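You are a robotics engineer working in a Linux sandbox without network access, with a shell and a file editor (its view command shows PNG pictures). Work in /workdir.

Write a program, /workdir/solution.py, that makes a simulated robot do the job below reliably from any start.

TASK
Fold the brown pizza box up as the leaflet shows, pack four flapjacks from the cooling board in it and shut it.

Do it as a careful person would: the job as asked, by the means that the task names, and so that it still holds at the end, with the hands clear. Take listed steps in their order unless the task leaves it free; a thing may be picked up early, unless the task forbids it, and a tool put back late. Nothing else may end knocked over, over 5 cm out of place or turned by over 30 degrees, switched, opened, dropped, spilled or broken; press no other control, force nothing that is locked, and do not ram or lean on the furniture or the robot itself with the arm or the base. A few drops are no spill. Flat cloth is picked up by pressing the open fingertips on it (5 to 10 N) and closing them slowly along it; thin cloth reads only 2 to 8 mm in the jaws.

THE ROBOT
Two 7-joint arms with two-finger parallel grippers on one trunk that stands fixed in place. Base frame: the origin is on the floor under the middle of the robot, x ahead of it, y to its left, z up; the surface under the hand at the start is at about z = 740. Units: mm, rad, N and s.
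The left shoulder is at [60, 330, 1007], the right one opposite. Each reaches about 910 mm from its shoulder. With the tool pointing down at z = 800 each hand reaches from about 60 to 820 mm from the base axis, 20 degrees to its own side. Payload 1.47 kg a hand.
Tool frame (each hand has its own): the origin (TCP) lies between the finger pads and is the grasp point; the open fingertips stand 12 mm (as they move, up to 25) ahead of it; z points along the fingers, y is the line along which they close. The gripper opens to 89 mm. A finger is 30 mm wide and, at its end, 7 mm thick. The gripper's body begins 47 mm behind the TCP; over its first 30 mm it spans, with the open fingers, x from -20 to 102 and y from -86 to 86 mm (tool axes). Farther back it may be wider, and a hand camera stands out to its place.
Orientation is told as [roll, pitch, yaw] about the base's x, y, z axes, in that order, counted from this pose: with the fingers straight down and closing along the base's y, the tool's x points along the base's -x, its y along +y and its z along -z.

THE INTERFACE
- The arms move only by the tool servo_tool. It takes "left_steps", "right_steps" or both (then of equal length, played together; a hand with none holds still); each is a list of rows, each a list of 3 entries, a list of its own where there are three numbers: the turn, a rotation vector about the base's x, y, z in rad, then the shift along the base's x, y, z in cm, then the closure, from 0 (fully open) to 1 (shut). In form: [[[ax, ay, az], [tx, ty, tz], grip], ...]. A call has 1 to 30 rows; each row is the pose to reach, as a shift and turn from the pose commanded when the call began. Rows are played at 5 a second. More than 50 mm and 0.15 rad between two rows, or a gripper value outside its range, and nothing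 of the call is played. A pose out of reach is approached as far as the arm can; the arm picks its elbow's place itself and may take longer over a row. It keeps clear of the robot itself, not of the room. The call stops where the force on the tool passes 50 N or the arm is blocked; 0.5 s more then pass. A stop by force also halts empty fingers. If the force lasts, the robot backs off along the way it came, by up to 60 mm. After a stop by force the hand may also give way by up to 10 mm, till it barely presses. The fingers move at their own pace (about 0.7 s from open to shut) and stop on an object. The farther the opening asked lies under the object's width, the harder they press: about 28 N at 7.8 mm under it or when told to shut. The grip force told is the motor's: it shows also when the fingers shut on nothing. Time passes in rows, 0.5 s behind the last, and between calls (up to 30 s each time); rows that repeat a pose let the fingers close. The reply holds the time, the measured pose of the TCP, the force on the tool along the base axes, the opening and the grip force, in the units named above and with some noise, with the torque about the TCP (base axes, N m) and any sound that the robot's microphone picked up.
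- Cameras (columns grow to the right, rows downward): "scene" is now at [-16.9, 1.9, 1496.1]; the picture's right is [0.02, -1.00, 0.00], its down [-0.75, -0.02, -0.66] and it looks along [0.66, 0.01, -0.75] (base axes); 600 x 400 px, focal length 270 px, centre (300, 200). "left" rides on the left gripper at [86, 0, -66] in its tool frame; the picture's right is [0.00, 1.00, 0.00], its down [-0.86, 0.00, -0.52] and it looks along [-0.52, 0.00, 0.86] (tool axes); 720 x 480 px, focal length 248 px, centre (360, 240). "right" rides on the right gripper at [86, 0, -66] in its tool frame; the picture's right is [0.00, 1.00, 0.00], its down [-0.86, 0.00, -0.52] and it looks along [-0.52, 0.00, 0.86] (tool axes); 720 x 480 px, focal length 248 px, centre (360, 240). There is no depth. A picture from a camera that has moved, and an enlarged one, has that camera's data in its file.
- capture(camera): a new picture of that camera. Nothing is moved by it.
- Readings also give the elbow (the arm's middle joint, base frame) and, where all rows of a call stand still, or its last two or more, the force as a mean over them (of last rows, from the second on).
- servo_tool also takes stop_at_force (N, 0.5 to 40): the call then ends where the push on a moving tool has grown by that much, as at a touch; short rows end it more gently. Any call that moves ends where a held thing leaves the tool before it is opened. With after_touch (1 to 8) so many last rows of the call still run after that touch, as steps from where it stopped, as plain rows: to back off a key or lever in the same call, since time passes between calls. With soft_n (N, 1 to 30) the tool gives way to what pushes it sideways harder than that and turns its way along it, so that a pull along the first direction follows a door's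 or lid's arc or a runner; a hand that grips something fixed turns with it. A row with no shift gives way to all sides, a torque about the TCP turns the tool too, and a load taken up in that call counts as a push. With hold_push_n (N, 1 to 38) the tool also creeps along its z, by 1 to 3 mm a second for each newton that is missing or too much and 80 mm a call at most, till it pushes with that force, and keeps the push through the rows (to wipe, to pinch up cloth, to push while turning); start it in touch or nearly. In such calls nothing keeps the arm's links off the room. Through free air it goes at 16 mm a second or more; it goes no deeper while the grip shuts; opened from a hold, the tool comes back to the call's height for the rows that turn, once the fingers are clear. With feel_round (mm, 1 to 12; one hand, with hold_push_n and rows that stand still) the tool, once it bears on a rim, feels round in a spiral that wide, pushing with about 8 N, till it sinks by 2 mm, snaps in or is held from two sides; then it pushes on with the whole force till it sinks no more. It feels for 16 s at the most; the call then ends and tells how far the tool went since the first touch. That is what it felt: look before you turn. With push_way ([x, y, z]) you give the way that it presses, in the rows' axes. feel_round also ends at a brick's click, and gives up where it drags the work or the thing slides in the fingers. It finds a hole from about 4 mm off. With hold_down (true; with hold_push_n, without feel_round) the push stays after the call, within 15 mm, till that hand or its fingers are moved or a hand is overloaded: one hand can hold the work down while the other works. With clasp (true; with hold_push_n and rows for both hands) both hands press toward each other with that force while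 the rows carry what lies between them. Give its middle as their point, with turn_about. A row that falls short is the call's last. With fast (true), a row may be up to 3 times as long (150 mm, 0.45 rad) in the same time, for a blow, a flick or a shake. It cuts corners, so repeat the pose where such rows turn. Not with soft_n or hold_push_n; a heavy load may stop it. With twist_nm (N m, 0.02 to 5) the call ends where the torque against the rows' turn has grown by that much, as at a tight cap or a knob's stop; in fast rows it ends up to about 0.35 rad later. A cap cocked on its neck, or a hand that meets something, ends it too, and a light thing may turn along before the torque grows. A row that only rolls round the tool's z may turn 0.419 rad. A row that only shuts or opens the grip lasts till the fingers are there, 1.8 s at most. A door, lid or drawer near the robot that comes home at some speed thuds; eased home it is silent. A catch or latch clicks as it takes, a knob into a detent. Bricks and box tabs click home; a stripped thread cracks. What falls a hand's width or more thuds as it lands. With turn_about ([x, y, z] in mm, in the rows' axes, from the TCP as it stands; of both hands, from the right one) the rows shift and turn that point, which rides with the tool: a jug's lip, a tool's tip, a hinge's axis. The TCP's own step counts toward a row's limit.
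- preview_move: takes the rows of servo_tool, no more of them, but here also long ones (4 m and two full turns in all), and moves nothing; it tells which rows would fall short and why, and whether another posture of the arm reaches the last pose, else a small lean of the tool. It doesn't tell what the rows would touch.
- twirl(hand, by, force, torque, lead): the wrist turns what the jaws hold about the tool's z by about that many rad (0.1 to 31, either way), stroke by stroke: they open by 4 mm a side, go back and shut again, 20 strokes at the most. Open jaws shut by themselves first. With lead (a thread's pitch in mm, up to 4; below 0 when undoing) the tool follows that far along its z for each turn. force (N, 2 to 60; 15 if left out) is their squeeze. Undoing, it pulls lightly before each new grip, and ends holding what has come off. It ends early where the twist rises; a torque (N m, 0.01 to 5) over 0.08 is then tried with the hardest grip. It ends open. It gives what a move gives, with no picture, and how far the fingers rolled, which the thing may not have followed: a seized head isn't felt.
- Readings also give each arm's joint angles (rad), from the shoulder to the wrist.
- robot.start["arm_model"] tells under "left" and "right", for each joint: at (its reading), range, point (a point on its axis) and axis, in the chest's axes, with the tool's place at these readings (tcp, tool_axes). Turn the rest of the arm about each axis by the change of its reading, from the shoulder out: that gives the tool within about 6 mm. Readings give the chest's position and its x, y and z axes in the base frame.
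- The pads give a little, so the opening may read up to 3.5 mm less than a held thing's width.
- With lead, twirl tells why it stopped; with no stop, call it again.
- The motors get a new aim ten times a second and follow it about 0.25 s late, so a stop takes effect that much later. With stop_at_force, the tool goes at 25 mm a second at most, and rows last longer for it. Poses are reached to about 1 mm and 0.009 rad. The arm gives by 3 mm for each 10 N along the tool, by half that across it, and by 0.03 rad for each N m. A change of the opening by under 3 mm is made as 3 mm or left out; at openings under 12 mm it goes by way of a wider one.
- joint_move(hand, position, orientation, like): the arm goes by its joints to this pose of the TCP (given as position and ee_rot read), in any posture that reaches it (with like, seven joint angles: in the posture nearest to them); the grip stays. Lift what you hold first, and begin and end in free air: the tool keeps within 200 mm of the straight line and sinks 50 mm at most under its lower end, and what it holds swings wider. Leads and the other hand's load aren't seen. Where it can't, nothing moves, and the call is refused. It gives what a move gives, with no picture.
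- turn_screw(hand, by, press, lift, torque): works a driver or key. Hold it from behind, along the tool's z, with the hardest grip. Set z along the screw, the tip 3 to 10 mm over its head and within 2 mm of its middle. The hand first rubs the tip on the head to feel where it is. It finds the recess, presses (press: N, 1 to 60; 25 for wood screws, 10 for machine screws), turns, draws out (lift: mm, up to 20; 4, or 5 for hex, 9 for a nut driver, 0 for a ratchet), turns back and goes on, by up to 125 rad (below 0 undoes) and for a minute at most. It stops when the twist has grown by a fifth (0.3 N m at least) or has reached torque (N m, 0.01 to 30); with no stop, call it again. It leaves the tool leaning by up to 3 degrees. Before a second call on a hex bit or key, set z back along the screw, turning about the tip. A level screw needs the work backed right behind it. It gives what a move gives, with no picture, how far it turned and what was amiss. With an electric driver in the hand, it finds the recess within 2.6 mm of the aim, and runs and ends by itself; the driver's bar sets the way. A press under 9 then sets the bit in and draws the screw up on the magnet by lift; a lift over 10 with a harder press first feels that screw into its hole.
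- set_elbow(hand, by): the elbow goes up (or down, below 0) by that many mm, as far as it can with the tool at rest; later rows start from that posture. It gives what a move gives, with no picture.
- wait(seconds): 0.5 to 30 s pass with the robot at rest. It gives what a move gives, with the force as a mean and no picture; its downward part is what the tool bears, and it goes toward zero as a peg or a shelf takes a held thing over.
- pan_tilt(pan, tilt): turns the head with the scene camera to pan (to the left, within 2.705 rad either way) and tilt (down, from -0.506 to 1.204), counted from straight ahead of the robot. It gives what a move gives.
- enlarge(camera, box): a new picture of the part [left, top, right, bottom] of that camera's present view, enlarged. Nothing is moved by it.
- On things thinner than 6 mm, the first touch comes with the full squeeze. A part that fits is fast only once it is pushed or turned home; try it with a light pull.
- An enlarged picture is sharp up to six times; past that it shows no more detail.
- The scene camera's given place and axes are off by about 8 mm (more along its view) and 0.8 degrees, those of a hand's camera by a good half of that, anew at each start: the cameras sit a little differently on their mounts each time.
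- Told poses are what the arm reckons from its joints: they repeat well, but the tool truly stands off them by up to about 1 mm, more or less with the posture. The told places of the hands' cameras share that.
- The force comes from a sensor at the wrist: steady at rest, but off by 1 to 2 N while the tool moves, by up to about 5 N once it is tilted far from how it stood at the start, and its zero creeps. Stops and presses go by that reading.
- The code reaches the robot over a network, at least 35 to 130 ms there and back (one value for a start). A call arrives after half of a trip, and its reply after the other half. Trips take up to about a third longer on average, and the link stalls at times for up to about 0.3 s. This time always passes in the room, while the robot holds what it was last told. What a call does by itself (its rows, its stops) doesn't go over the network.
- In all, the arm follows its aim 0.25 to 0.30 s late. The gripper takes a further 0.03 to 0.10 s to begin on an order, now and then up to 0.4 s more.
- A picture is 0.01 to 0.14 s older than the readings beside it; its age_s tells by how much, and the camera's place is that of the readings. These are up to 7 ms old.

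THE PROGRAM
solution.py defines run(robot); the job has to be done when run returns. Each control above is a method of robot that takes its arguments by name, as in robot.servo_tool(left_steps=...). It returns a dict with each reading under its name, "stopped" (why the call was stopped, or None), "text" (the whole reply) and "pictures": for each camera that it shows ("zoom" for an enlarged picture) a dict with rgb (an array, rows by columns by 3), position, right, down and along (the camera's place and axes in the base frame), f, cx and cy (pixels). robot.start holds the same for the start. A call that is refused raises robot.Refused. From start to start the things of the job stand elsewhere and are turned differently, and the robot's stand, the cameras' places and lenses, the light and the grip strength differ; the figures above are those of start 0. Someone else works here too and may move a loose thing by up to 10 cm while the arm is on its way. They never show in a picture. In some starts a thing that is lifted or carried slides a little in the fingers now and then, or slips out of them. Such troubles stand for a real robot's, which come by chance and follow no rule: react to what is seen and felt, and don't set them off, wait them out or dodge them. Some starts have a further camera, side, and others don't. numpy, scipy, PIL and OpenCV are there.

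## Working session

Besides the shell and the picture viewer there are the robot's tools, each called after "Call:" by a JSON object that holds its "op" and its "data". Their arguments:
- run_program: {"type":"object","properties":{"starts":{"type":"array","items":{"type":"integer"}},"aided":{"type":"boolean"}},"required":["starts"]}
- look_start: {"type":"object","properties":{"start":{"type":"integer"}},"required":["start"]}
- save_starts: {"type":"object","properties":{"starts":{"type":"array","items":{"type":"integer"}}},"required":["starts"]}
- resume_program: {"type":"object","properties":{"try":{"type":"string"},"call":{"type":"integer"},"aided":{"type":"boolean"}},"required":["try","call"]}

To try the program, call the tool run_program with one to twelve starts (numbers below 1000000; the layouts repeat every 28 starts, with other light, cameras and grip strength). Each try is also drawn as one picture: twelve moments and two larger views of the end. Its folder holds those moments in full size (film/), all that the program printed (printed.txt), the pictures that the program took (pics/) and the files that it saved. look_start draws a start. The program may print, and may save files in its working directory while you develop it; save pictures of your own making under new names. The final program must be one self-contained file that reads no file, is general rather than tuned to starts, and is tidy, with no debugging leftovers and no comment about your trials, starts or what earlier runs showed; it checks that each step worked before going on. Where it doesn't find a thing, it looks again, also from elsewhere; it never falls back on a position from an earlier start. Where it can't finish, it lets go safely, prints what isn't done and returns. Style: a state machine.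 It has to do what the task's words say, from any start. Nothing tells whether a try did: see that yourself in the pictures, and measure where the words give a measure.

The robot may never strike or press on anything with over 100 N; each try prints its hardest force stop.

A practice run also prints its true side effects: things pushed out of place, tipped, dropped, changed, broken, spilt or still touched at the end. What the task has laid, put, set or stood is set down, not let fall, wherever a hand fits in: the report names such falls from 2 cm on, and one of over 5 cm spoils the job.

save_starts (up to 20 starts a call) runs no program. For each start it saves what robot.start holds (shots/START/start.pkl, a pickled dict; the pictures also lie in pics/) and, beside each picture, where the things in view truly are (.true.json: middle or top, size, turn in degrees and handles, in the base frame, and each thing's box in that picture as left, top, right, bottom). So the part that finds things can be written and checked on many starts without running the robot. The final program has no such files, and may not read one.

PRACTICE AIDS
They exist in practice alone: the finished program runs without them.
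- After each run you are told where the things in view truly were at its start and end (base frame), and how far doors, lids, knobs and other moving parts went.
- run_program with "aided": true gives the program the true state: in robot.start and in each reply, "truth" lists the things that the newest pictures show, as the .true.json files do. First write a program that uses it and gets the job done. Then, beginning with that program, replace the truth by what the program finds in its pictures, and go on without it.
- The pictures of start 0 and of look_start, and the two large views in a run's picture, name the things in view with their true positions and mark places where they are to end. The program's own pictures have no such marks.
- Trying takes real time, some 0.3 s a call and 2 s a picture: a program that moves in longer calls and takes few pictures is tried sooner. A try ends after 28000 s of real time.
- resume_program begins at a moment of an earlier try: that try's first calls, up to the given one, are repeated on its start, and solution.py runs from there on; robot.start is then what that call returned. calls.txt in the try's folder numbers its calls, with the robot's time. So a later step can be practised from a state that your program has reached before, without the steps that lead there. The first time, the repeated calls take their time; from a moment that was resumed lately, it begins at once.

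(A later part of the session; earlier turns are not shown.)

```bash
cd /workdir && sed -n 1,400p solution.py
```

```text
"""Fold a flat pizza box up, pack four flapjacks in it and shut it.

Lengths are in mm, forces in N and angles in degrees unless a name says otherwise.
The box frame has its origin on the table under the middle of the base and y toward the lid.
The box is worked on with its lid to the robot's right, so that its +x side is the near one.
"""
import itertools
import math
import re
from collections import Counter, namedtuple
from enum import Enum

import cv2
import numpy as np
from scipy.optimize import least_squares
from scipy.spatial.transform import Rotation

TABLE = 740.0
UP = np.array([0.0, 0.0, 1.0])


class Trouble(Exception):
    """A step did not go as it should."""


# ---------------------------------------------------------------- geometry

def vec(*values):
    return np.array(values, float)


def sin(angle):
    return math.sin(math.radians(angle))


def cos(angle):
    return math.cos(math.radians(angle))


def heading(direction):
    return math.degrees(math.atan2(direction[1], direction[0]))


def way(angle):
    return vec(cos(angle), sin(angle), 0)


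def wrap(angle, period=360):
    return (angle + period / 2) % period - period / 2


def from_rotvec(rotvec):
    return Rotation.from_rotvec(rotvec).as_matrix()


def to_rotvec(matrix):
    return Rotation.from_matrix(matrix).as_rotvec()


def about(axis, angle):
    return from_rotvec(np.asarray(axis, float) * math.radians(angle))


# ---------------------------------------------------------------- the things

CARD = 3.0
SIDES = {'far': -1, 'near': 1}
EARS = [f'{which} {end} ear' for end in ('back', 'front') for which in SIDES]
NEAR, BACK, FAR, FRONT = 0, 90, 180, -90        # headings in the box frame
FLAPJACK = vec(52, 42, 18)
BOARD_HEIGHT = 10.0

Panel = namedtuple('Panel', 'parent crease out length outline')


def strip(half_a, y_a, half_b, y_b):
    return [(-half_a, y_a), (half_a, y_a), (half_b, y_b), (-half_b, y_b)]


def blank_panels():
    """The panels of the flat blank, parents first: a point of each crease and the way out from it."""
    panels = {
        'base': (None, (0, 76.5), (0, -1), 153, strip(81.5, -76.5, 81.5, 76.5)),
        'front wall': ('base', (0, -76.5), (0, -1), 48.1, strip(82, -76.5, 82, -124.6)),
        'wall top': ('front wall', (0, -124.6), (0, -1), 6.9, strip(79, -124.6, 79, -131.5)),
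        'inner wall': ('wall top', (0, -131.5), (0, -1), 46, strip(79, -131.5, 76, -177.5)),
        'back wall': (None, (0, 76.5), (0, 1), 48.1, strip(82, 76.5, 82, 124.6)),
        'lid': ('back wall', (0, 124.6), (0, 1), 143.1, strip(77.3, 124.6, 77.3, 267.7)),
        'flap': ('lid', (0, 267.7), (0, 1), 39.8, strip(72, 267.7, 60.7, 307.5)),
    }
    for name, s in SIDES.items():
        def mirrored(*points):
            return [(s * x, y) for x, y in points]
        side = f'{name} side'
        panels[side] = ('base', (s * 81.5, 0), (s, 0), 48.5,
                        mirrored((81.5, -73.3), (130, -73.3), (130, 73.3), (81.5, 73.3)))
        panels[f'{name} front ear'] = (side, (0, -73.3), (0, -1), 60.2, mirrored(
            (84.5, -73.3), (127.7, -73.3), (127.7, -113.5), (117.7, -133.5), (84.5, -133.5)))
        panels[f'{name} back ear'] = (side, (0, 73.3), (0, 1), 55.4, mirrored(
            (84.5, 73.3), (127.7, 73.3), (127.7, 108.7), (117.7, 128.7), (84.5, 128.7)))
        panels[f'{name} wing'] = ('lid', (s * 77.3, 0), (s, 0), 39.7, mirrored(
            (77.3, 128.5), (93, 137), (106, 151), (117, 175), (117, 246), (77.3, 261)))
        panels[f'{name} tab'] = ('inner wall', (0, -177.5), (0, -1), 3,
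                                 mirrored((28, -177.5), (61, -177.5), (59, -180.5), (30, -180.5)))
    return {name: Panel(parent, vec(*crease, CARD / 2), vec(*out, 0), length, vec(*outline))
            for name, (parent, crease, out, length, outline) in panels.items()}


PANELS = blank_panels()


def prism(outline, height):
    return np.array([(x, y, z) for z in (0, height) for x, y in outline])


class Thing:
    """Something made of convex pieces that stands at x, y and yaw; `values` holds all that can vary."""

    def __init__(self, **values):
        self.values = values

    def changed(self, **values):
        return type(self)(**{**self.values, **values})

    def __getitem__(self, name):
        return self.values.get(name, 0.0)

    @property
    def axes(self):
        return about(UP, self['yaw'])

    def world(self, points):
        return np.asarray(points, float) @ self.axes.T + vec(self['x'], self['y'], TABLE + self['z'])

    def corners(self):
        return np.vstack(list(self.pieces().values()))

    def local(self, points):
        return (np.asarray(points, float) - self.world(vec(0, 0, 0))) @ self.axes

    def distance(self, other):
        return math.hypot(other['x'] - self['x'], other['y'] - self['y'])


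class Box(Thing):
    """The box. A panel's name gives the angle of its crease, 0 when flat; base and back wall count from the table."""

    def pieces(self):
        frames, pieces = {None: (self.axes, self.world(vec(0, 0, 0)))}, {}
        for name, panel in PANELS.items():
            axes, origin = frames[panel.parent]
            if self[name]:
                fold = about(np.cross(panel.out, UP), self[name])
                axes, origin = axes @ fold, origin + axes @ (panel.crease - fold @ panel.crease)
            frames[name] = axes, origin
            pieces[name] = prism(panel.outline, CARD) @ axes.T + origin
        return pieces


class Flapjack(Thing):
    def pieces(self):
        x, y = FLAPJACK[:2] / 2
        return {'flapjack': self.world(prism(strip(x, -y, x, y), FLAPJACK[2]))}


# ---------------------------------------------------------------- vision

CARD_FROM_TABLE = vec(0.37, -0.07)      # step in (log red/green, log blue/green)
MAP_STEP = 3.0
MAP_ORIGIN = vec(180, -750)
MAP_SHAPE = (300, 480)


def map_points(height):
    """The world points of the overhead map's cells at this height over the table."""
    cells = np.stack(np.meshgrid(*map(np.arange, MAP_SHAPE), indexing='ij'), -1)
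    return np.dstack([MAP_ORIGIN + cells * MAP_STEP, np.full(MAP_SHAPE, TABLE + height)])


def map_cells(points):
    return (np.asarray(points)[..., :2] - MAP_ORIGIN) / MAP_STEP


def sample(image, pixels):
    """The image's values at these (column, row) places, 0 outside it."""
    grid = (np.asarray(pixels).reshape(-1, pixels.shape[-2], 2) - 0.5).astype(np.float32)
    values = cv2.remap(image, grid[..., 0], grid[..., 1], cv2.INTER_LINEAR)
    return values.reshape(pixels.shape[:-1] + image.shape[2:])


def fill_hulls(shape, outlines):
    mask = np.zeros(shape, np.uint8)
    for outline in outlines:
        hull = cv2.convexHull(np.clip(outline, -5000, 5000).astype(np.float32))
        cv2.fillConvexPoly(mask, np.round(hull * 16).astype(np.int32), 1, shift=4)
    return mask


class Camera:
    """What is learnt about one camera: how it sits on its mount and how it shows table and card."""

    def __init__(self, turn_doubt, shift_doubt):
        self.mount = np.zeros(7)        # turn, shift and the focal length's error in per cent
        self.doubt = vec(*[turn_doubt] * 3, *[shift_doubt] * 3, 1.5)
        self.table = self.card = None
        self.settled = False

    def guess_colours(self, chroma, bright):
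        a, b = chroma[::3, ::3].transpose(2, 0, 1)
        lit = bright[::3, ::3] > 35
        green = lit & (a < 0) & (b < 0) & (a + b < -0.22) & (b > -0.45)
        if green.mean() > 0.025:
            self.table = np.median(chroma[::3, ::3][green], 0)
        if self.table is None:
            raise Trouble('the table is not in view')
        guess = self.table + CARD_FROM_TABLE
        brown = lit & (np.hypot(a - guess[0], b - guess[1]) < 0.07)
        if brown.sum() > 500:
            self.card = np.median(chroma[::3, ::3][brown], 0)
        elif self.card is None:
            self.card = guess

    def settle_colours(self, views, box):
        """Take the colours for good from the blank and the table round it."""
        card, table = [], []
        for view in views:
            if view.camera is self:
                inside, lit = view.silhouette(box), view.bright > 35
                around = cv2.dilate(inside, np.ones((41, 41), np.uint8))
                card.append(view.chroma[(inside > 0) & lit])
                table.append(view.chroma[(around > inside) & lit & (view.evidence < -0.5)])
        self.card, self.table = np.median(np.vstack(card), 0), np.median(np.vstack(table), 0)
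        self.settled = True


class View:
    """A picture. `brown` runs from 0 on the table to 1 on card; `plain` marks pixels that are either.

    `evidence` speaks for card (1) or table (-1); `floor` marks the dull brown past the table's edge.
    """

    def __init__(self, camera, picture, edge=0.0):
        self.camera = camera
        self.position = vec(*picture['position'])
        self.axes = np.array([picture[k] for k in ('right', 'down', 'along')], float)
        self.f, self.middle = picture['f'], vec(picture['cx'], picture['cy'])
        rgb = cv2.GaussianBlur(np.asarray(picture['rgb'], np.float32), (0, 0), 0.7) + 4
        self.shape = rgb.shape[:2]
        self.bright = rgb.mean(2)
        self.chroma = np.log(rgb[..., ::2] / rgb[..., 1:2])
        self.darkest = rgb.min(2)
        if not camera.settled:
            camera.guess_colours(self.chroma, self.bright)
        span = camera.card - camera.table
        self.brown = ((self.chroma[..., 0] - camera.table[0]) / span[0]).astype(np.float32)
        blue = self.chroma[..., 1] - camera.table[1] - self.brown * span[1]
        shade = 0.25 * np.clip(self.brown, 0, 1)
        self.plain = ((blue < 0.08) & (blue > -0.08 - shade) & (self.bright > 22)).astype(np.float32)
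        self.evidence = self.plain * np.clip(4 * self.brown - 2, -1, 1)
        card, beyond = self.evidence > 0.5, self.beyond(edge)
        lit = np.percentile(self.bright[card & ~beyond], 80) if (card & ~beyond).any() else 0
        self.floor = beyond & (self.brown > 0.7) & (self.bright > 22) & ((blue > 0.08) | (self.bright < 0.7 * lit))
        self.evidence[self.floor] = 0

    def frame(self, mount):
        """The camera's true place and its axes as rows."""
        return self.position + mount[3:6] @ self.axes, from_rotvec(np.radians(mount[:3])) @ self.axes

    def beyond(self, edge):
        """Marks the pixels that look past a table's edge which runs at this x."""
        place, axes = self.frame(self.camera.mount)
        normal = axes @ vec(place[2] - TABLE, 0, edge - place[0])
        rows, columns = np.indices(self.shape)
        return (columns - self.middle[0]) * normal[0] + (rows - self.middle[1]) * normal[1] + self.f * normal[2] < 0

    def project(self, points, mount=None):
        mount = self.camera.mount if mount is None else mount
        place, axes = self.frame(mount)
        local = (np.asarray(points) - place) @ axes.T
        return self.middle + self.f * (1 + mount[6] / 100) * local[..., :2] / np.maximum(local[..., 2:], 10)

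    def scale(self, point):
        """Pixels to the millimetre at this point."""
        place, axes = self.frame(self.camera.mount)
        return self.f / max((point - place) @ axes[2], 50)

    def ripple(self):
        """The contrast of fine detail round each pixel."""
        shades = np.log(self.darkest + 10)
        return cv2.blur(abs(shades - cv2.GaussianBlur(shades, (0, 0), 2)), (3, 3))

    def speckle(self):
        """How mottled the picture is round each pixel; thin lines count for little."""
        return cv2.medianBlur(np.clip(2000 * self.ripple(), 0, 255).astype(np.uint8), 11).astype(np.float32)

    def oats(self):
        """How much each pixel speaks for (1) or against (-1) a flapjack, and for or against its top.

        A flapjack is yellower than card and mottled; its top is bright as well.
        """
        shades = np.clip(70 * np.log(self.darkest + 10) - 150, 0, 255).astype(np.uint8)
        mottle = cv2.blur(cv2.absdiff(shades, cv2.medianBlur(shades, 11)).astype(np.float32), (5, 5))
        yellow = self.camera.card.sum() - self.chroma.sum(2)
        lit = np.clip((self.bright / np.median(self.bright[self.evidence < -0.5]) - 0.7) / 0.1, -1, 1)
        speckle = np.clip((self.speckle() - 45) / 15, -1, 1)
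        body = np.maximum((yellow - 0.035) / 0.03 + np.clip((mottle - 2.5) / 2, -0.5, 1),
                          np.minimum.reduce([speckle, lit, (yellow + 0.02) / 0.03, (self.brown - 0.8) / 0.1]))
        body = np.where(self.brown > 0.6, np.clip(body, -1, 1), -1)
        top = np.clip(lit + np.minimum(speckle, 0), -1, body)
        return [(votes * (self.bright > 22)).astype(np.float32) for votes in (body, top)]

    def overhead(self, image, height=CARD / 2):
        return sample(image, self.project(map_points(height)))

    def shadow(self, thing):
        """The part of the overhead map that the thing hides from this camera."""
        place = self.frame(self.camera.mount)[0]
        outlines = [place + (p - place) * ((TABLE + CARD / 2 - place[2]) / (p[:, 2:] - place[2]))
                    for p in thing.pieces().values()]
        return fill_hulls(MAP_SHAPE, [map_cells(p)[:, ::-1] for p in outlines])

    def silhouette(self, thing):
        return fill_hulls(self.shape, [self.project(p) - 0.5 for p in thing.pieces().values()])


def search(view, box, yaws):
    """Where on the table the box's outline suits the view best, and how well (1 at most)."""
    evidence = view.overhead(view.evidence)
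    margin = 130
    padded = cv2.copyMakeBorder(evidence, *[margin] * 4, cv2.BORDER_CONSTANT, value=0)
    best = -math.inf, box
    for yaw in yaws:
        trial = box.changed(x=620.0, y=-100.0, yaw=float(yaw))
        inside = view.shadow(trial)
        around = cv2.dilate(inside, np.ones((11, 11), np.uint8))
        column, row, width, height = cv2.boundingRect(around)
        template = (2.0 * inside - around).astype(np.float32)[row:row + height, column:column + width]
        _, score, _, at = cv2.minMaxLoc(cv2.matchTemplate(padded, template, cv2.TM_CCORR))
        score /= around.sum()
        if score > best[0]:
            best = score, trial.changed(x=trial['x'] + (at[1] - margin - row) * MAP_STEP,
                                        y=trial['y'] + (at[0] - margin - column) * MAP_STEP)
    return best[1], best[0]


class Outline:
    """Points on a thing's outline in a view, each with the card-to-table edge found within reach of it."""

    def __init__(self, view, thing, reach):
        self.view = view
        corners = thing.corners()
        self.scale = view.scale(corners.mean(0))
        ends, shares, normals = self.spread(thing)
        self.ends, self.shares, self.normals = ends, shares, normals
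        run = abs((corners[ends[:, 1]] - corners[ends[:, 0]]) @ thing.axes)
        ways = np.stack([run[:, 0] > run[:, 1], run[:, 0] <= run[:, 1]], 1)
        pixels = view.project(self.points(corners))
        gap = max(3.0, 1.5 * self.scale)
        mask = view.silhouette(thing).astype(np.float32)
        free = sum(sample(mask, pixels + k * gap * normals) for k in (0.7, 1.2, 1.8)) < 0.3
        offsets = np.arange(-math.ceil(reach * self.scale + gap), math.ceil(reach * self.scale + gap) + 1)
        across = pixels[:, None] + offsets[:, None] * normals[:, None]
        brown, plain = sample(view.brown, across), sample(view.plain, across) > 0.9
        k, middle = int(round(gap)), len(offsets) // 2
        here, beyond = brown[:, k:-k - 1], brown[:, k + 1:-k]
        edge = ((here >= 0.5) & (beyond < 0.5) & (brown[:, :-2 * k - 1] > 0.7) & (brown[:, 2 * k + 1:] < 0.3)
                & plain[:, :-2 * k - 1] & plain[:, 2 * k + 1:])
        where = offsets[k:-k - 1] + (here - 0.5) / np.maximum(here - beyond, 1e-3)
        where = np.where(edge, where, np.inf)
        offset = where[np.arange(len(where)), np.argmin(abs(where), 1)]
        found = free & np.isfinite(offset)
        self.seen = ways[free & plain[:, middle - k] & plain[:, middle + k]].sum(0)
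        self.matched = ways[found & (abs(offset) < 2.5 + 1.5 * self.scale)].sum(0)
        self.ends, self.shares, self.normals = ends[found], shares[found], normals[found]
        self.targets = pixels[found] + offset[found, None] * normals[found]

    def spread(self, thing):
        """Points along every piece's hull, as pairs of corners with a share, and their outward normals."""
        ends, shares, normals, first = [], [], [], 0
        for piece in thing.pieces().values():
            pixels = self.view.project(piece)
            hull = cv2.convexHull(pixels.astype(np.float32), returnPoints=False)[:, 0]
            for a, b in zip(hull, np.roll(hull, -1)):
                along, length = pixels[b] - pixels[a], np.linalg.norm(piece[b] - piece[a])
                if length < 12 or np.linalg.norm(along) < 6:
                    continue
                normal = vec(along[1], -along[0]) / np.linalg.norm(along)
                normal *= np.sign(normal @ (pixels[a] - pixels.mean(0)))
                for share in np.linspace(4, length - 4, int(min(length, np.linalg.norm(along)) / 4)) / length:
                    ends.append((first + a, first + b))
                    shares.append(share)
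                    normals.append(normal)
            first += len(piece)
        return np.array(ends), np.array(shares)[:, None], np.array(normals)

    def points(self, corners):
        return corners[self.ends[:, 0]] * (1 - self.shares) + corners[self.ends[:, 1]] * self.shares

    def misses(self, corners, mount=None):
        """How far each point lies from its edge, in mm."""
```

```bash
cd /workdir && sed -n 400,860p solution.py
```

```text
        """How far each point lies from its edge, in mm."""
        pixels = self.view.project(self.points(corners), mount)
        return ((pixels - self.targets) * self.normals).sum(1) / self.scale


def fit(views, box, folds=(), cameras=(), reaches=(25, 12, 6, 3)):
    """Fit the box's place, the named folds and the mounts of these cameras to the outlines in the views.

    Returns the box and the outlines that it then has.
    """
    names = ['x', 'y', 'yaw', *folds]
    for reach in reaches:
        outlines = [Outline(view, box, reach) for view in views]
        start = vec(*[box[name] for name in names])

        def unpack(numbers):
            mounts = dict(zip(cameras, numbers[len(names):].reshape(-1, 7)))
            return box.changed(**dict(zip(names, numbers))), mounts

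        def misses(numbers):
            trial, mounts = unpack(numbers)
            corners = trial.corners()
            gaps = np.concatenate([outline.misses(corners, mounts.get(outline.view.camera)) for outline in outlines])
            softened = np.sign(gaps) * np.sqrt(np.log1p((5 * gaps / reach) ** 2)) * reach / 5
            return np.concatenate([softened / 3, (numbers[:len(names)] - start) / 40,
                                   *[mount / camera.doubt for camera, mount in mounts.items()]])

        result = least_squares(misses, np.concatenate([start, *[camera.mount for camera in cameras]]),
                               x_scale='jac', max_nfev=20)
        box, mounts = unpack(result.x)
        for camera, mount in mounts.items():
            camera.mount = mount
    return box, [Outline(view, box, reaches[-1]) for view in views]


def fit_folds(views, box, names):
    """Try the named folds through their range for the angles at which the model covers card and little else."""
    def worth(trial):
        covered = sum(cv2.sumElems((view.evidence - view.floor) * view.silhouette(trial))[0] for view in views)
        return covered - sum(abs(trial[name] - box[name]) for name in names)

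    best, least = box, {name: -36 if name in EARS else 0 for name in names}
    for name in names:
        group = [n for n in (PANELS[name].parent, name) if n in names]
        coarse = itertools.product(*[range(least[n], 103, 6 * len(group)) for n in group])
        best = max([best, *(best.changed(**dict(zip(group, angles))) for angles in coarse)], key=worth)
        for step in 4, 2, 1:
            fine = itertools.product(*[(best[n], max(best[n] - step, least[n]), best[n] + step) for n in group])
            best = max([best.changed(**dict(zip(group, angles))) for angles in fine], key=worth)
    return best


def ear_angle(view, box, name):
    """The angle of an ear that stands over other card, told by the flutes that show along its upper edge."""
    def contrast(angle):
        corners = box.changed(**{name: angle}).pieces()[name].reshape(2, -1, 3).mean(0)
        rim = np.vstack([np.linspace(corners[1], corners[2], 15)[2:], np.linspace(corners[2], corners[3], 8)[1:]])
        return sample(ripple, view.project(rim)).mean()

    ripple = view.ripple()
    return max(range(56, 121, 2), key=contrast)


def find_again(view, box, folds):
    """Where the box is and how the named folds stand, be it that the box has moved or that they have."""
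    yaws = box['yaw'] + np.arange(-45, 46, 3)
    shapes = [fit_folds([view], place, folds) for place in (box, search(view, box, yaws)[0])]
    return max((search(view, shape, yaws) for shape in shapes), key=lambda found: found[1])[0]


def agree(outlines):
    """Whether the model lies on the edges that the views show, on those across it as on those along it."""
    matched, seen = sum(o.matched for o in outlines), sum(o.seen for o in outlines)
    return matched.sum() >= 40 and all(matched >= 0.4 * seen - 3)


def fit_flapjack(view, body, top, jack):
    """Shift and turn the flapjack until its silhouette and its top hold as much of their evidence as they can."""
    def worth(trial):
        pixels = view.project(trial.corners()) - 0.5
        covered = body[fill_hulls(view.shape, [pixels]) > 0].sum() + top[fill_hulls(view.shape, [pixels[4:]]) > 0].sum()
        strayed = trial.distance(jack)
        return covered - (strayed + 200 * max(strayed - 14, 0)) * view.scale(jack.world((0, 0, 0))) ** 2

    def climb(trial):
        best = worth(trial)
        for step in 4, 4, 2, 2, 1, 1, 0.5:
            for name, change in itertools.product(('x', 'y', 'yaw'), (step, -step)):
                while (score := worth(moved := trial.changed(**{name: trial[name] + change}))) > best:
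                    best, trial = score, moved
        return best, trial

    return max((climb(jack.changed(yaw=jack['yaw'] + turn)) for turn in (0, 45, 90, 135)), key=lambda c: c[0])[1]


def stands_out(view, body, jack):
    """Whether the evidence fills the flapjack's silhouette and ends at its outline."""
    inside, size = view.silhouette(jack), 2 * int(6 * view.scale(jack.world((0, 0, 0)))) + 1
    ring = cv2.dilate(inside, np.ones((size, size), np.uint8)) - inside
    return cv2.mean(body, inside)[0] - cv2.mean(body, ring)[0] > 1.6


def find_flapjacks(view, height):
    """The flapjacks in the view, taken to lie at this height. One that lies plain side up is told by its shape."""
    (body, top), found = view.oats(), []
    for _ in range(12):
        patches = cv2.blur(view.overhead(np.maximum(top, (top + body) / 2), height + FLAPJACK[2]), (11, 11))
        if patches.max() < 0.4:
            break
        x, y = MAP_ORIGIN + MAP_STEP * vec(*np.unravel_index(patches.argmax(), MAP_SHAPE))
        jack = fit_flapjack(view, body, top, Flapjack(x=x, y=y, z=height))
        face = view.project(jack.world([[(u, v, FLAPJACK[2]) for u in range(-20, 21, 4)] for v in range(-15, 16, 3)]))
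        shades = sample(view.darkest, face)
        oaty = np.median(abs(np.diff(shades))) > 3 and sample(top, face).mean() > 0.5
        if shades.min() > 15 and (oaty or stands_out(view, body, jack)):
            found.append(jack)
        top[cv2.dilate(fill_hulls(view.shape, [view.project(jack.corners()[4:])]), np.ones((3, 3), np.uint8)) > 0] = -1
    return found


def covered_floor(view, box):
    """The (x, y) in the tray, one for each 4 square mm, at which the top of a flapjack shows."""
    grid = np.stack(np.meshgrid(np.arange(-74, 75, 2), np.arange(-60, 69, 2), [CARD + FLAPJACK[2]]), -1)[:, :, 0]
    covered = (sample(view.oats()[1], view.project(box.world(grid))) > 0.3).astype(np.uint8)
    covered = cv2.morphologyEx(covered, cv2.MORPH_CLOSE, np.ones((2, 2), np.uint8))
    return grid[cv2.morphologyEx(covered, cv2.MORPH_OPEN, np.ones((7, 7), np.uint8)) > 0][:, :2]


class Room:
    """The table's near edge and how far each place on the table is from everything but the box."""

    def __init__(self, view, box, edge=None):
        evidence = view.overhead(view.evidence, 0)
        green = cv2.morphologyEx((evidence < -0.5).astype(np.uint8), cv2.MORPH_OPEN, np.ones((3, 3), np.uint8))
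        hidden = cv2.dilate(view.shadow(box), np.ones((5, 5), np.uint8))
        hidden |= cv2.dilate(hidden, np.ones((25, 25), np.uint8)) & (view.overhead(view.bright, 0) < 45)
        self.edge = edge or self.find_edge(green)
        taken = (1 - (green | hidden)).astype(np.uint8)
        taken[:math.ceil((self.edge - MAP_ORIGIN[0]) / MAP_STEP) + 4] = 0
        taken = cv2.morphologyEx(taken, cv2.MORPH_OPEN, np.ones((4, 4), np.uint8))
        self.distance = cv2.distanceTransform(1 - taken, cv2.DIST_L2, 5) * MAP_STEP
        self.distance -= cv2.distanceTransform(taken, cv2.DIST_L2, 5) * MAP_STEP

    @staticmethod
    def find_edge(green):
        nearest = [np.argmax(column) for column in green.T if column.sum() > 40]
        if len(nearest) < 60:
            raise Trouble("the table's edge is not in view")
        return MAP_ORIGIN[0] + (int(np.percentile(nearest, 30)) - 0.5) * MAP_STEP

    def clearance(self, points):
        cells = np.clip(np.round(map_cells(points)).astype(int), 0, np.array(MAP_SHAPE) - 1)
        return self.distance[cells[..., 0], cells[..., 1]]


# ---------------------------------------------------------------- arms

OPEN = 88.8
FINGERS_DOWN = np.diag([-1.0, 1.0, -1.0])
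NO_LEAN = np.zeros(3)
POSTURE = [-1.7, 1.2, 2.1, 2.1, -0.95, 1.9, 1.2]     # elbow out to the side, wrist in mid range
WRIST_PLAY = 134        # how far left of the line from its shoulder a hand can face, clear of the wrist's stop


def swing(lean):
    return from_rotvec(np.radians(np.cross(UP, lean)))


class Pose(namedtuple('Pose', 'tcp facing lean width')):
    """A hand's pose: `facing` is the heading of its camera side, `lean` the way and angle that its body leans."""

    @classmethod
    def from_reading(cls, position, euler, width):
        axes = Rotation.from_euler('xyz', euler).as_matrix() @ FINGERS_DOWN
        body = -axes[:, 2]
        lean = way(heading(body)) * math.degrees(math.acos(min(body[2], 1)))
        return cls(vec(*position), heading(swing(lean).T @ axes[:, 0]), lean, width)

    @property
    def axes(self):
        return swing(self.lean) @ about(UP, self.facing - 180) @ FINGERS_DOWN

    def tip(self, finger=None):
        """The point between the fingertips, or the end of the pad that lies in the direction `finger`."""
        axes = self.axes
        side = 0 if finger is None else np.sign(axes[:, 1] @ finger)
        length = np.interp(self.width, [0, 18, 44.8, 70, OPEN], [24.5, 25, 23.4, 18.7, 12.4])
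        return self.tcp + axes @ vec(0, side * self.width / 2, length)

    def shifted(self, by):
        return self._replace(tcp=self.tcp + by)

    def opened(self, width):
        return self._replace(width=width)

    def tip_at(self, point, finger=None):
        return self.shifted(point - self.tip(finger))

    def rows_to(self, goal, step, turn):
        """Evenly spaced poses up to the goal. The facing never passes behind, where the wrist has its stop."""
        swept = math.hypot(goal.facing - self.facing, np.linalg.norm(goal.lean - self.lean))
        count = max(1, math.ceil(max(np.linalg.norm(goal.tcp - self.tcp) / step, swept / turn) - 1e-6))
        return [Pose(*[a + (b - a) * k / count for a, b in zip(self[:3], goal[:3])], goal.width)
                for k in range(1, count + 1)]


class Hand:
    def __init__(self, arms, name, side):
        self.arms, self.name, self.side = arms, name, side
        self.camera = Camera(0.5, 4)
        self.shoulder = vec(60, 330 * side, 1007)
        self.parked = Pose(vec(370, 470 * side, 1050), 45 * side, NO_LEAN, OPEN)
        self.pose = self.aim = self.force = self.grip = None
        self.holding = self.loaded = False

    def read(self, reply):
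        self.pose = Pose.from_reading(*[reply[f'{self.name}_{key}'] for key in ('position', 'ee_rot', 'width')])
        self.force, self.grip = vec(*reply[f'{self.name}_force']), reply[f'{self.name}_grip_force']

    def take_stock(self):
        """Count further moves from where the hand is now."""
        self.aim = self.pose.opened(self.aim.width)

    def go(self, *poses, **options):
        return self.arms.go({self: poses}, **options)

    def overstretch(self, pose):
        """By how much the pose lies beyond the arm's reach."""
        tool = pose.axes[:, 2]
        wrist = pose.tcp - 246.8 * tool - self.shoulder
        along = wrist @ tool
        return math.hypot(along, np.linalg.norm(wrist - along * tool) - 76) - 640

    def within_reach(self, pose, finger=None):
        """The pose with as much more lean toward the shoulder as the arm needs to get its fingertips there."""
        home, tip = way(heading(self.shoulder - pose.tcp)), pose.tip(finger)
        for _ in range(45):
            if self.overstretch(pose) < 0:
                break
            pose = pose._replace(lean=pose.lean + home).tip_at(tip, finger)
        return pose

    def pointing(self, point, facing, lean=NO_LEAN, width=0.0, finger=None):
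        """The pose with the fingertips, or the pad that lies in the direction `finger`, at this point."""
        return self.within_reach(Pose(np.zeros(3), wrap(facing), lean, width).tip_at(point, finger), finger)

    def at(self, box, point, facing, toward=0, lean=0, width=0.0, finger=None):
        """The same with the point and all headings given in the box frame."""
        yaw = box['yaw']
        return self.pointing(box.world(point), facing + yaw, lean * way(toward + yaw), width,
                             None if finger is None else way(finger + yaw))

    def above(self, pose, height):
        """The pose raised until the fingertips are at least this high over the table."""
        return self.within_reach(pose.shifted(UP * max(0, TABLE + height - pose.tip()[2])))

    def via(self, pose, height):
        """A path to the pose that crosses at this height."""
        return [self.above(self.aim, height), self.above(pose, height), pose]

    def press(self, force, rows=6, shift=0.0):
        """Press down with this force and keep it up while the other hand works."""
        self.go(self.aim.shifted(shift), dwell=rows - 1, hold_push_n=force, hold_down=True, push_way=[0, 0, -1])

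    def hold(self, force, pull=0.0):
        """Press down on what is just below, and ease the sideways push that comes with it."""
        for _ in range(3):
            self.press(force)
            if self.force[2] > 0.7 * force:
                self.press(force, 4, 0.6 * (self.force * vec(1, 1, 0) + pull))
                self.holding = True
                return
        raise Trouble(f'the {self.name} hand finds nothing to hold down')

    def grip_gently(self, span):
        """Shut on something soft of about this width, a millimetre further each time, until it is just held."""
        for width in span - 2.8 - np.arange(4):
            self.go(self.aim.opened(width + 6.8), dwell=2)
            self.go(self.aim.opened(width), dwell=3)
            if self.grip > 2.5:
                self.loaded = True
                break
        return self.loaded

    def check_load(self):
        if self.grip < 0.5:
            self.loaded = False
            raise Trouble('the flapjack has slipped out')

    def lift_off(self, height=45):
        width, self.holding = self.aim.width, False
        lifted = self.within_reach(self.aim._replace(tcp=self.pose.tcp + UP * height))
        self.go(lifted.opened(min(width + 6, OPEN) if width else 0), step=15, dwell=1, slack=20)
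        self.take_stock()

    def let_go(self):
        """Set down or release whatever the hand has, wherever it is, and draw back along the fingers."""
        self.take_stock()
        carries, self.loaded = self.loaded, False
        if self.holding:
            self.lift_off()
        if carries:
            self.go(self.aim.shifted(UP * (TABLE - self.aim.tip()[2])), step=2, stop_at_force=3)
        if carries or 3 < self.pose.width < 32:
            self.go(self.aim.opened(max(self.pose.width + 8, 32)), dwell=2)
        if self.aim.tip()[2] < TABLE + 110:
            self.draw_back(45)

    def draw_back(self, by):
        self.go(self.within_reach(self.aim.shifted(-by * self.aim.axes[:, 2])), step=20, slack=20)

    def park(self):
        self.go(self.above(self.aim, 150), self.parked, slack=60)
        self.take_posture()

    def take_posture(self):
        """Go by the joints to the parked pose, in the posture that leaves them most play."""
        self.aim = self.parked.opened(self.aim.width)
        euler = Rotation.from_matrix(self.aim.axes @ FINGERS_DOWN).as_euler('xyz')
        self.arms.read(self.arms.robot.joint_move(hand=self.name, position=self.aim.tcp.tolist(),
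                                                  orientation=euler.tolist(), like=POSTURE))


class Arms:
    """Plays paths of poses on the robot and keeps the newest readings."""

    def __init__(self, robot):
        self.robot = robot
        self.left, self.right = self.hands = Hand(self, 'left', 1), Hand(self, 'right', -1)
        self.clicks = 0
        self.read(robot.start)
        for hand in self.hands:
            hand.aim = hand.pose

    def read(self, reply):
        self.clicks += reply['text'].count('click')
        for hand in self.hands:
            hand.read(reply)

    def go(self, paths, step=45, turn=8, dwell=0, slack=8, **options):
        """Move the hands through their poses, `step` mm and `turn` degrees a row at most.

        A hand may end `slack` mm short of its pose. Returns whether the move ended at a touch (see stop_at_force).
        """
        rows = {hand: [row for a, b in zip([hand.aim, *poses], poses) for row in a.rows_to(b, step, turn)]
                for hand, poses in paths.items()}
        count = max(map(len, rows.values())) + dwell
        rows = {hand: path + path[-1:] * (count - len(path)) for hand, path in rows.items()}
        for first in range(0, count, 30):
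            stopped = self.play({hand: path[first:first + 30] for hand, path in rows.items()}, slack, options)
            if not stopped:
                continue
            if 'stop_at_force' in options and 'changed by' in stopped:
                return True
            if 'held thing left' not in stopped:
                raise Trouble(stopped.split(';')[0])
            if self.left.loaded:
                self.left.loaded = False
                raise Trouble('the flapjack has slipped out')
            first += int(re.search(r'row (\d+)', stopped)[1]) - 1
            return self.go({hand: path[first:] for hand, path in rows.items()}, step, turn, 0, slack, **options)
        return False

    def play(self, rows, slack, options):
        steps = {f'{hand.name}_steps': [[to_rotvec(pose.axes @ hand.aim.axes.T).tolist(),
                                         ((pose.tcp - hand.aim.tcp) / 10).tolist(),
                                         float(np.clip(1 - pose.width / OPEN, 0, 1))] for pose in path]
                 for hand, path in rows.items()}
        reply = self.robot.servo_tool(**steps, **options)
        self.read(reply)
        short = []
        for hand, path in rows.items():
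            hand.aim = path[-1]
            if reply['stopped']:
                hand.take_stock()
            elif 'hold_push_n' in options:
                hand.aim = hand.aim._replace(tcp=hand.pose.tcp)
            elif f'{hand.name} hand out of reach' in reply['text']:
                if np.linalg.norm(hand.pose.tcp - hand.aim.tcp) > slack:
                    short.append(hand.name)
                if np.linalg.norm(hand.pose.tcp - hand.aim.tcp) > 8:
                    hand.take_stock()
        if short:
            raise Trouble(f'the {short[0]} hand does not get there')
        return reply['stopped']


# ---------------------------------------------------------------- paths

WORK_YAW = 180
FINGER_ROOM = [(-150, 20, 0), (-150, 50, 0), (-137, 222, 0)]
PRESS_SPOTS = {'inner wall': (0, -160), 'flap': (0, 290), 'base': (0, -45), 'lid': (0, 225),
               **{f'{which} {name}': (sign * x, y) for which, sign in SIDES.items()
                  for name, x, y in (('side', 112, 0), ('wing', 97, 215),
                                     ('front ear', 106, -108), ('back ear', 106, 105))}}


def plan_route(room, box, left_most):
    """Places through which the box is slid to where it is worked on, clear of everything else.

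    That place is as far to the left as there is room, and either well inside the table or so close to its edge
    that the near side and wing stick out over it.
    """
    work_x = max(room.edge + 165, 505) if room.edge < 390 else room.edge + 98
    xs = work_x + 10 * np.arange(-16, 20)
    xs = xs[(xs > room.edge + 70) & (xs < room.edge + 300)]
    spots = np.array([(x, y) for x in xs for y in np.arange(-380, 50, 10)])
    shares = np.linspace(0, 1, 13)[:, None, None]
    outline = np.vstack([(piece + shares * (np.roll(piece, 1, 0) - piece)).reshape(-1, 3)
                         for piece in box.changed(x=0, y=0, yaw=0).pieces().values()])
    outline = np.unique(np.round(outline / 4) * vec(4, 4, 0), axis=0)
    fingers = FINGER_ROOM + [(x, outline[:, 1].min() - 12, 0) for x in (-15, 0, 15)]

    def crowding(points, yaw, wanted):
        clearance = room.clearance(spots[:, None] + (points @ about(UP, yaw).T)[:, :2]).min(1)
        return np.maximum(wanted - clearance, 0) ** 2

    turn = (WORK_YAW - box['yaw'] + 120) % 360 - 120
    yaws = box['yaw'] + turn * np.pad(np.linspace(0, 1, 2 + int(abs(turn) / 6)), 3, 'edge')
    hop = ((spots[:, None] - spots) ** 2).sum(2)
    hop = np.where(hop < 50 ** 2, hop / 50, 1e9)
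    cost, parents = ((spots - vec(box['x'], box['y'])) ** 2).sum(1) / 10, []
    for yaw in yaws:
        total = cost[:, None] + hop
        parents.append(total.argmin(0))
        overhang = room.edge + 60 - (spots[:, 0] - 60 * sin(yaw))
        cost = total.min(0) + 3 * crowding(outline, yaw, 18) + np.maximum(overhang, 0) ** 2
    cost += (spots[:, 0] - work_x) ** 2 + 4 * abs(spots[:, 1] - left_most)
    cost += 10 * crowding(np.vstack([outline, fingers]), WORK_YAW, 28)
    route, index = [], cost.argmin()
    for yaw, parent in zip(yaws[::-1], parents[::-1]):
        route.insert(0, box.changed(x=spots[index, 0], y=spots[index, 1], yaw=yaw))
        index = parent[index]
    return route


def press_spots(arms, room, stroke):
    """The best places on the flat panels for the left and the right hand to slide the box along, if there are any."""
    box, best = stroke[0], (-math.inf, None)
    if abs(stroke[-1]['yaw'] - box['yaw']) > 76:
        return None
    spots = [vec(*spot, 0) for name, spot in PRESS_SPOTS.items() if abs(box[name]) + abs(box[PANELS[name].parent]) < 4]
    tracks = [np.array([place.world(spot) for place in stroke]) for spot in spots]
    for left, right in itertools.permutations(range(len(spots)), 2):
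        gap = tracks[left] - tracks[right]
        stretch = max(np.linalg.norm((tracks[k] - hand.shoulder)[:, :2], axis=1).max()
                      for k, hand in zip((left, right), arms.hands))
        inset = min(tracks[left][:, 0].min(), tracks[right][:, 0].min()) - room.edge
        if np.linalg.norm(gap[0]) > 210 and gap[:, 1].min() > 130 and inset > 25 and stretch < 770:
            score = np.linalg.norm(gap[0]) + min(gap[:, 1].min(), 280) + min(inset, 60) - 2 * max(stretch - 680, 0)
            best = max(best, (score, (left, right)), key=lambda entry: entry[0])
    return best[1] and [spots[k] for k in best[1]]


class Crease:
    """Poses of a hand in the plane across a crease, u outward from it and z up. The outer pad does the work."""

    def __init__(self, hand, box, name, offset, facing):
        panel = PANELS[name]
        self.hand, self.facing, self.length = hand, facing + box['yaw'], panel.length
        self.origin = box.world((*(panel.crease[:2] + offset), 0))
```

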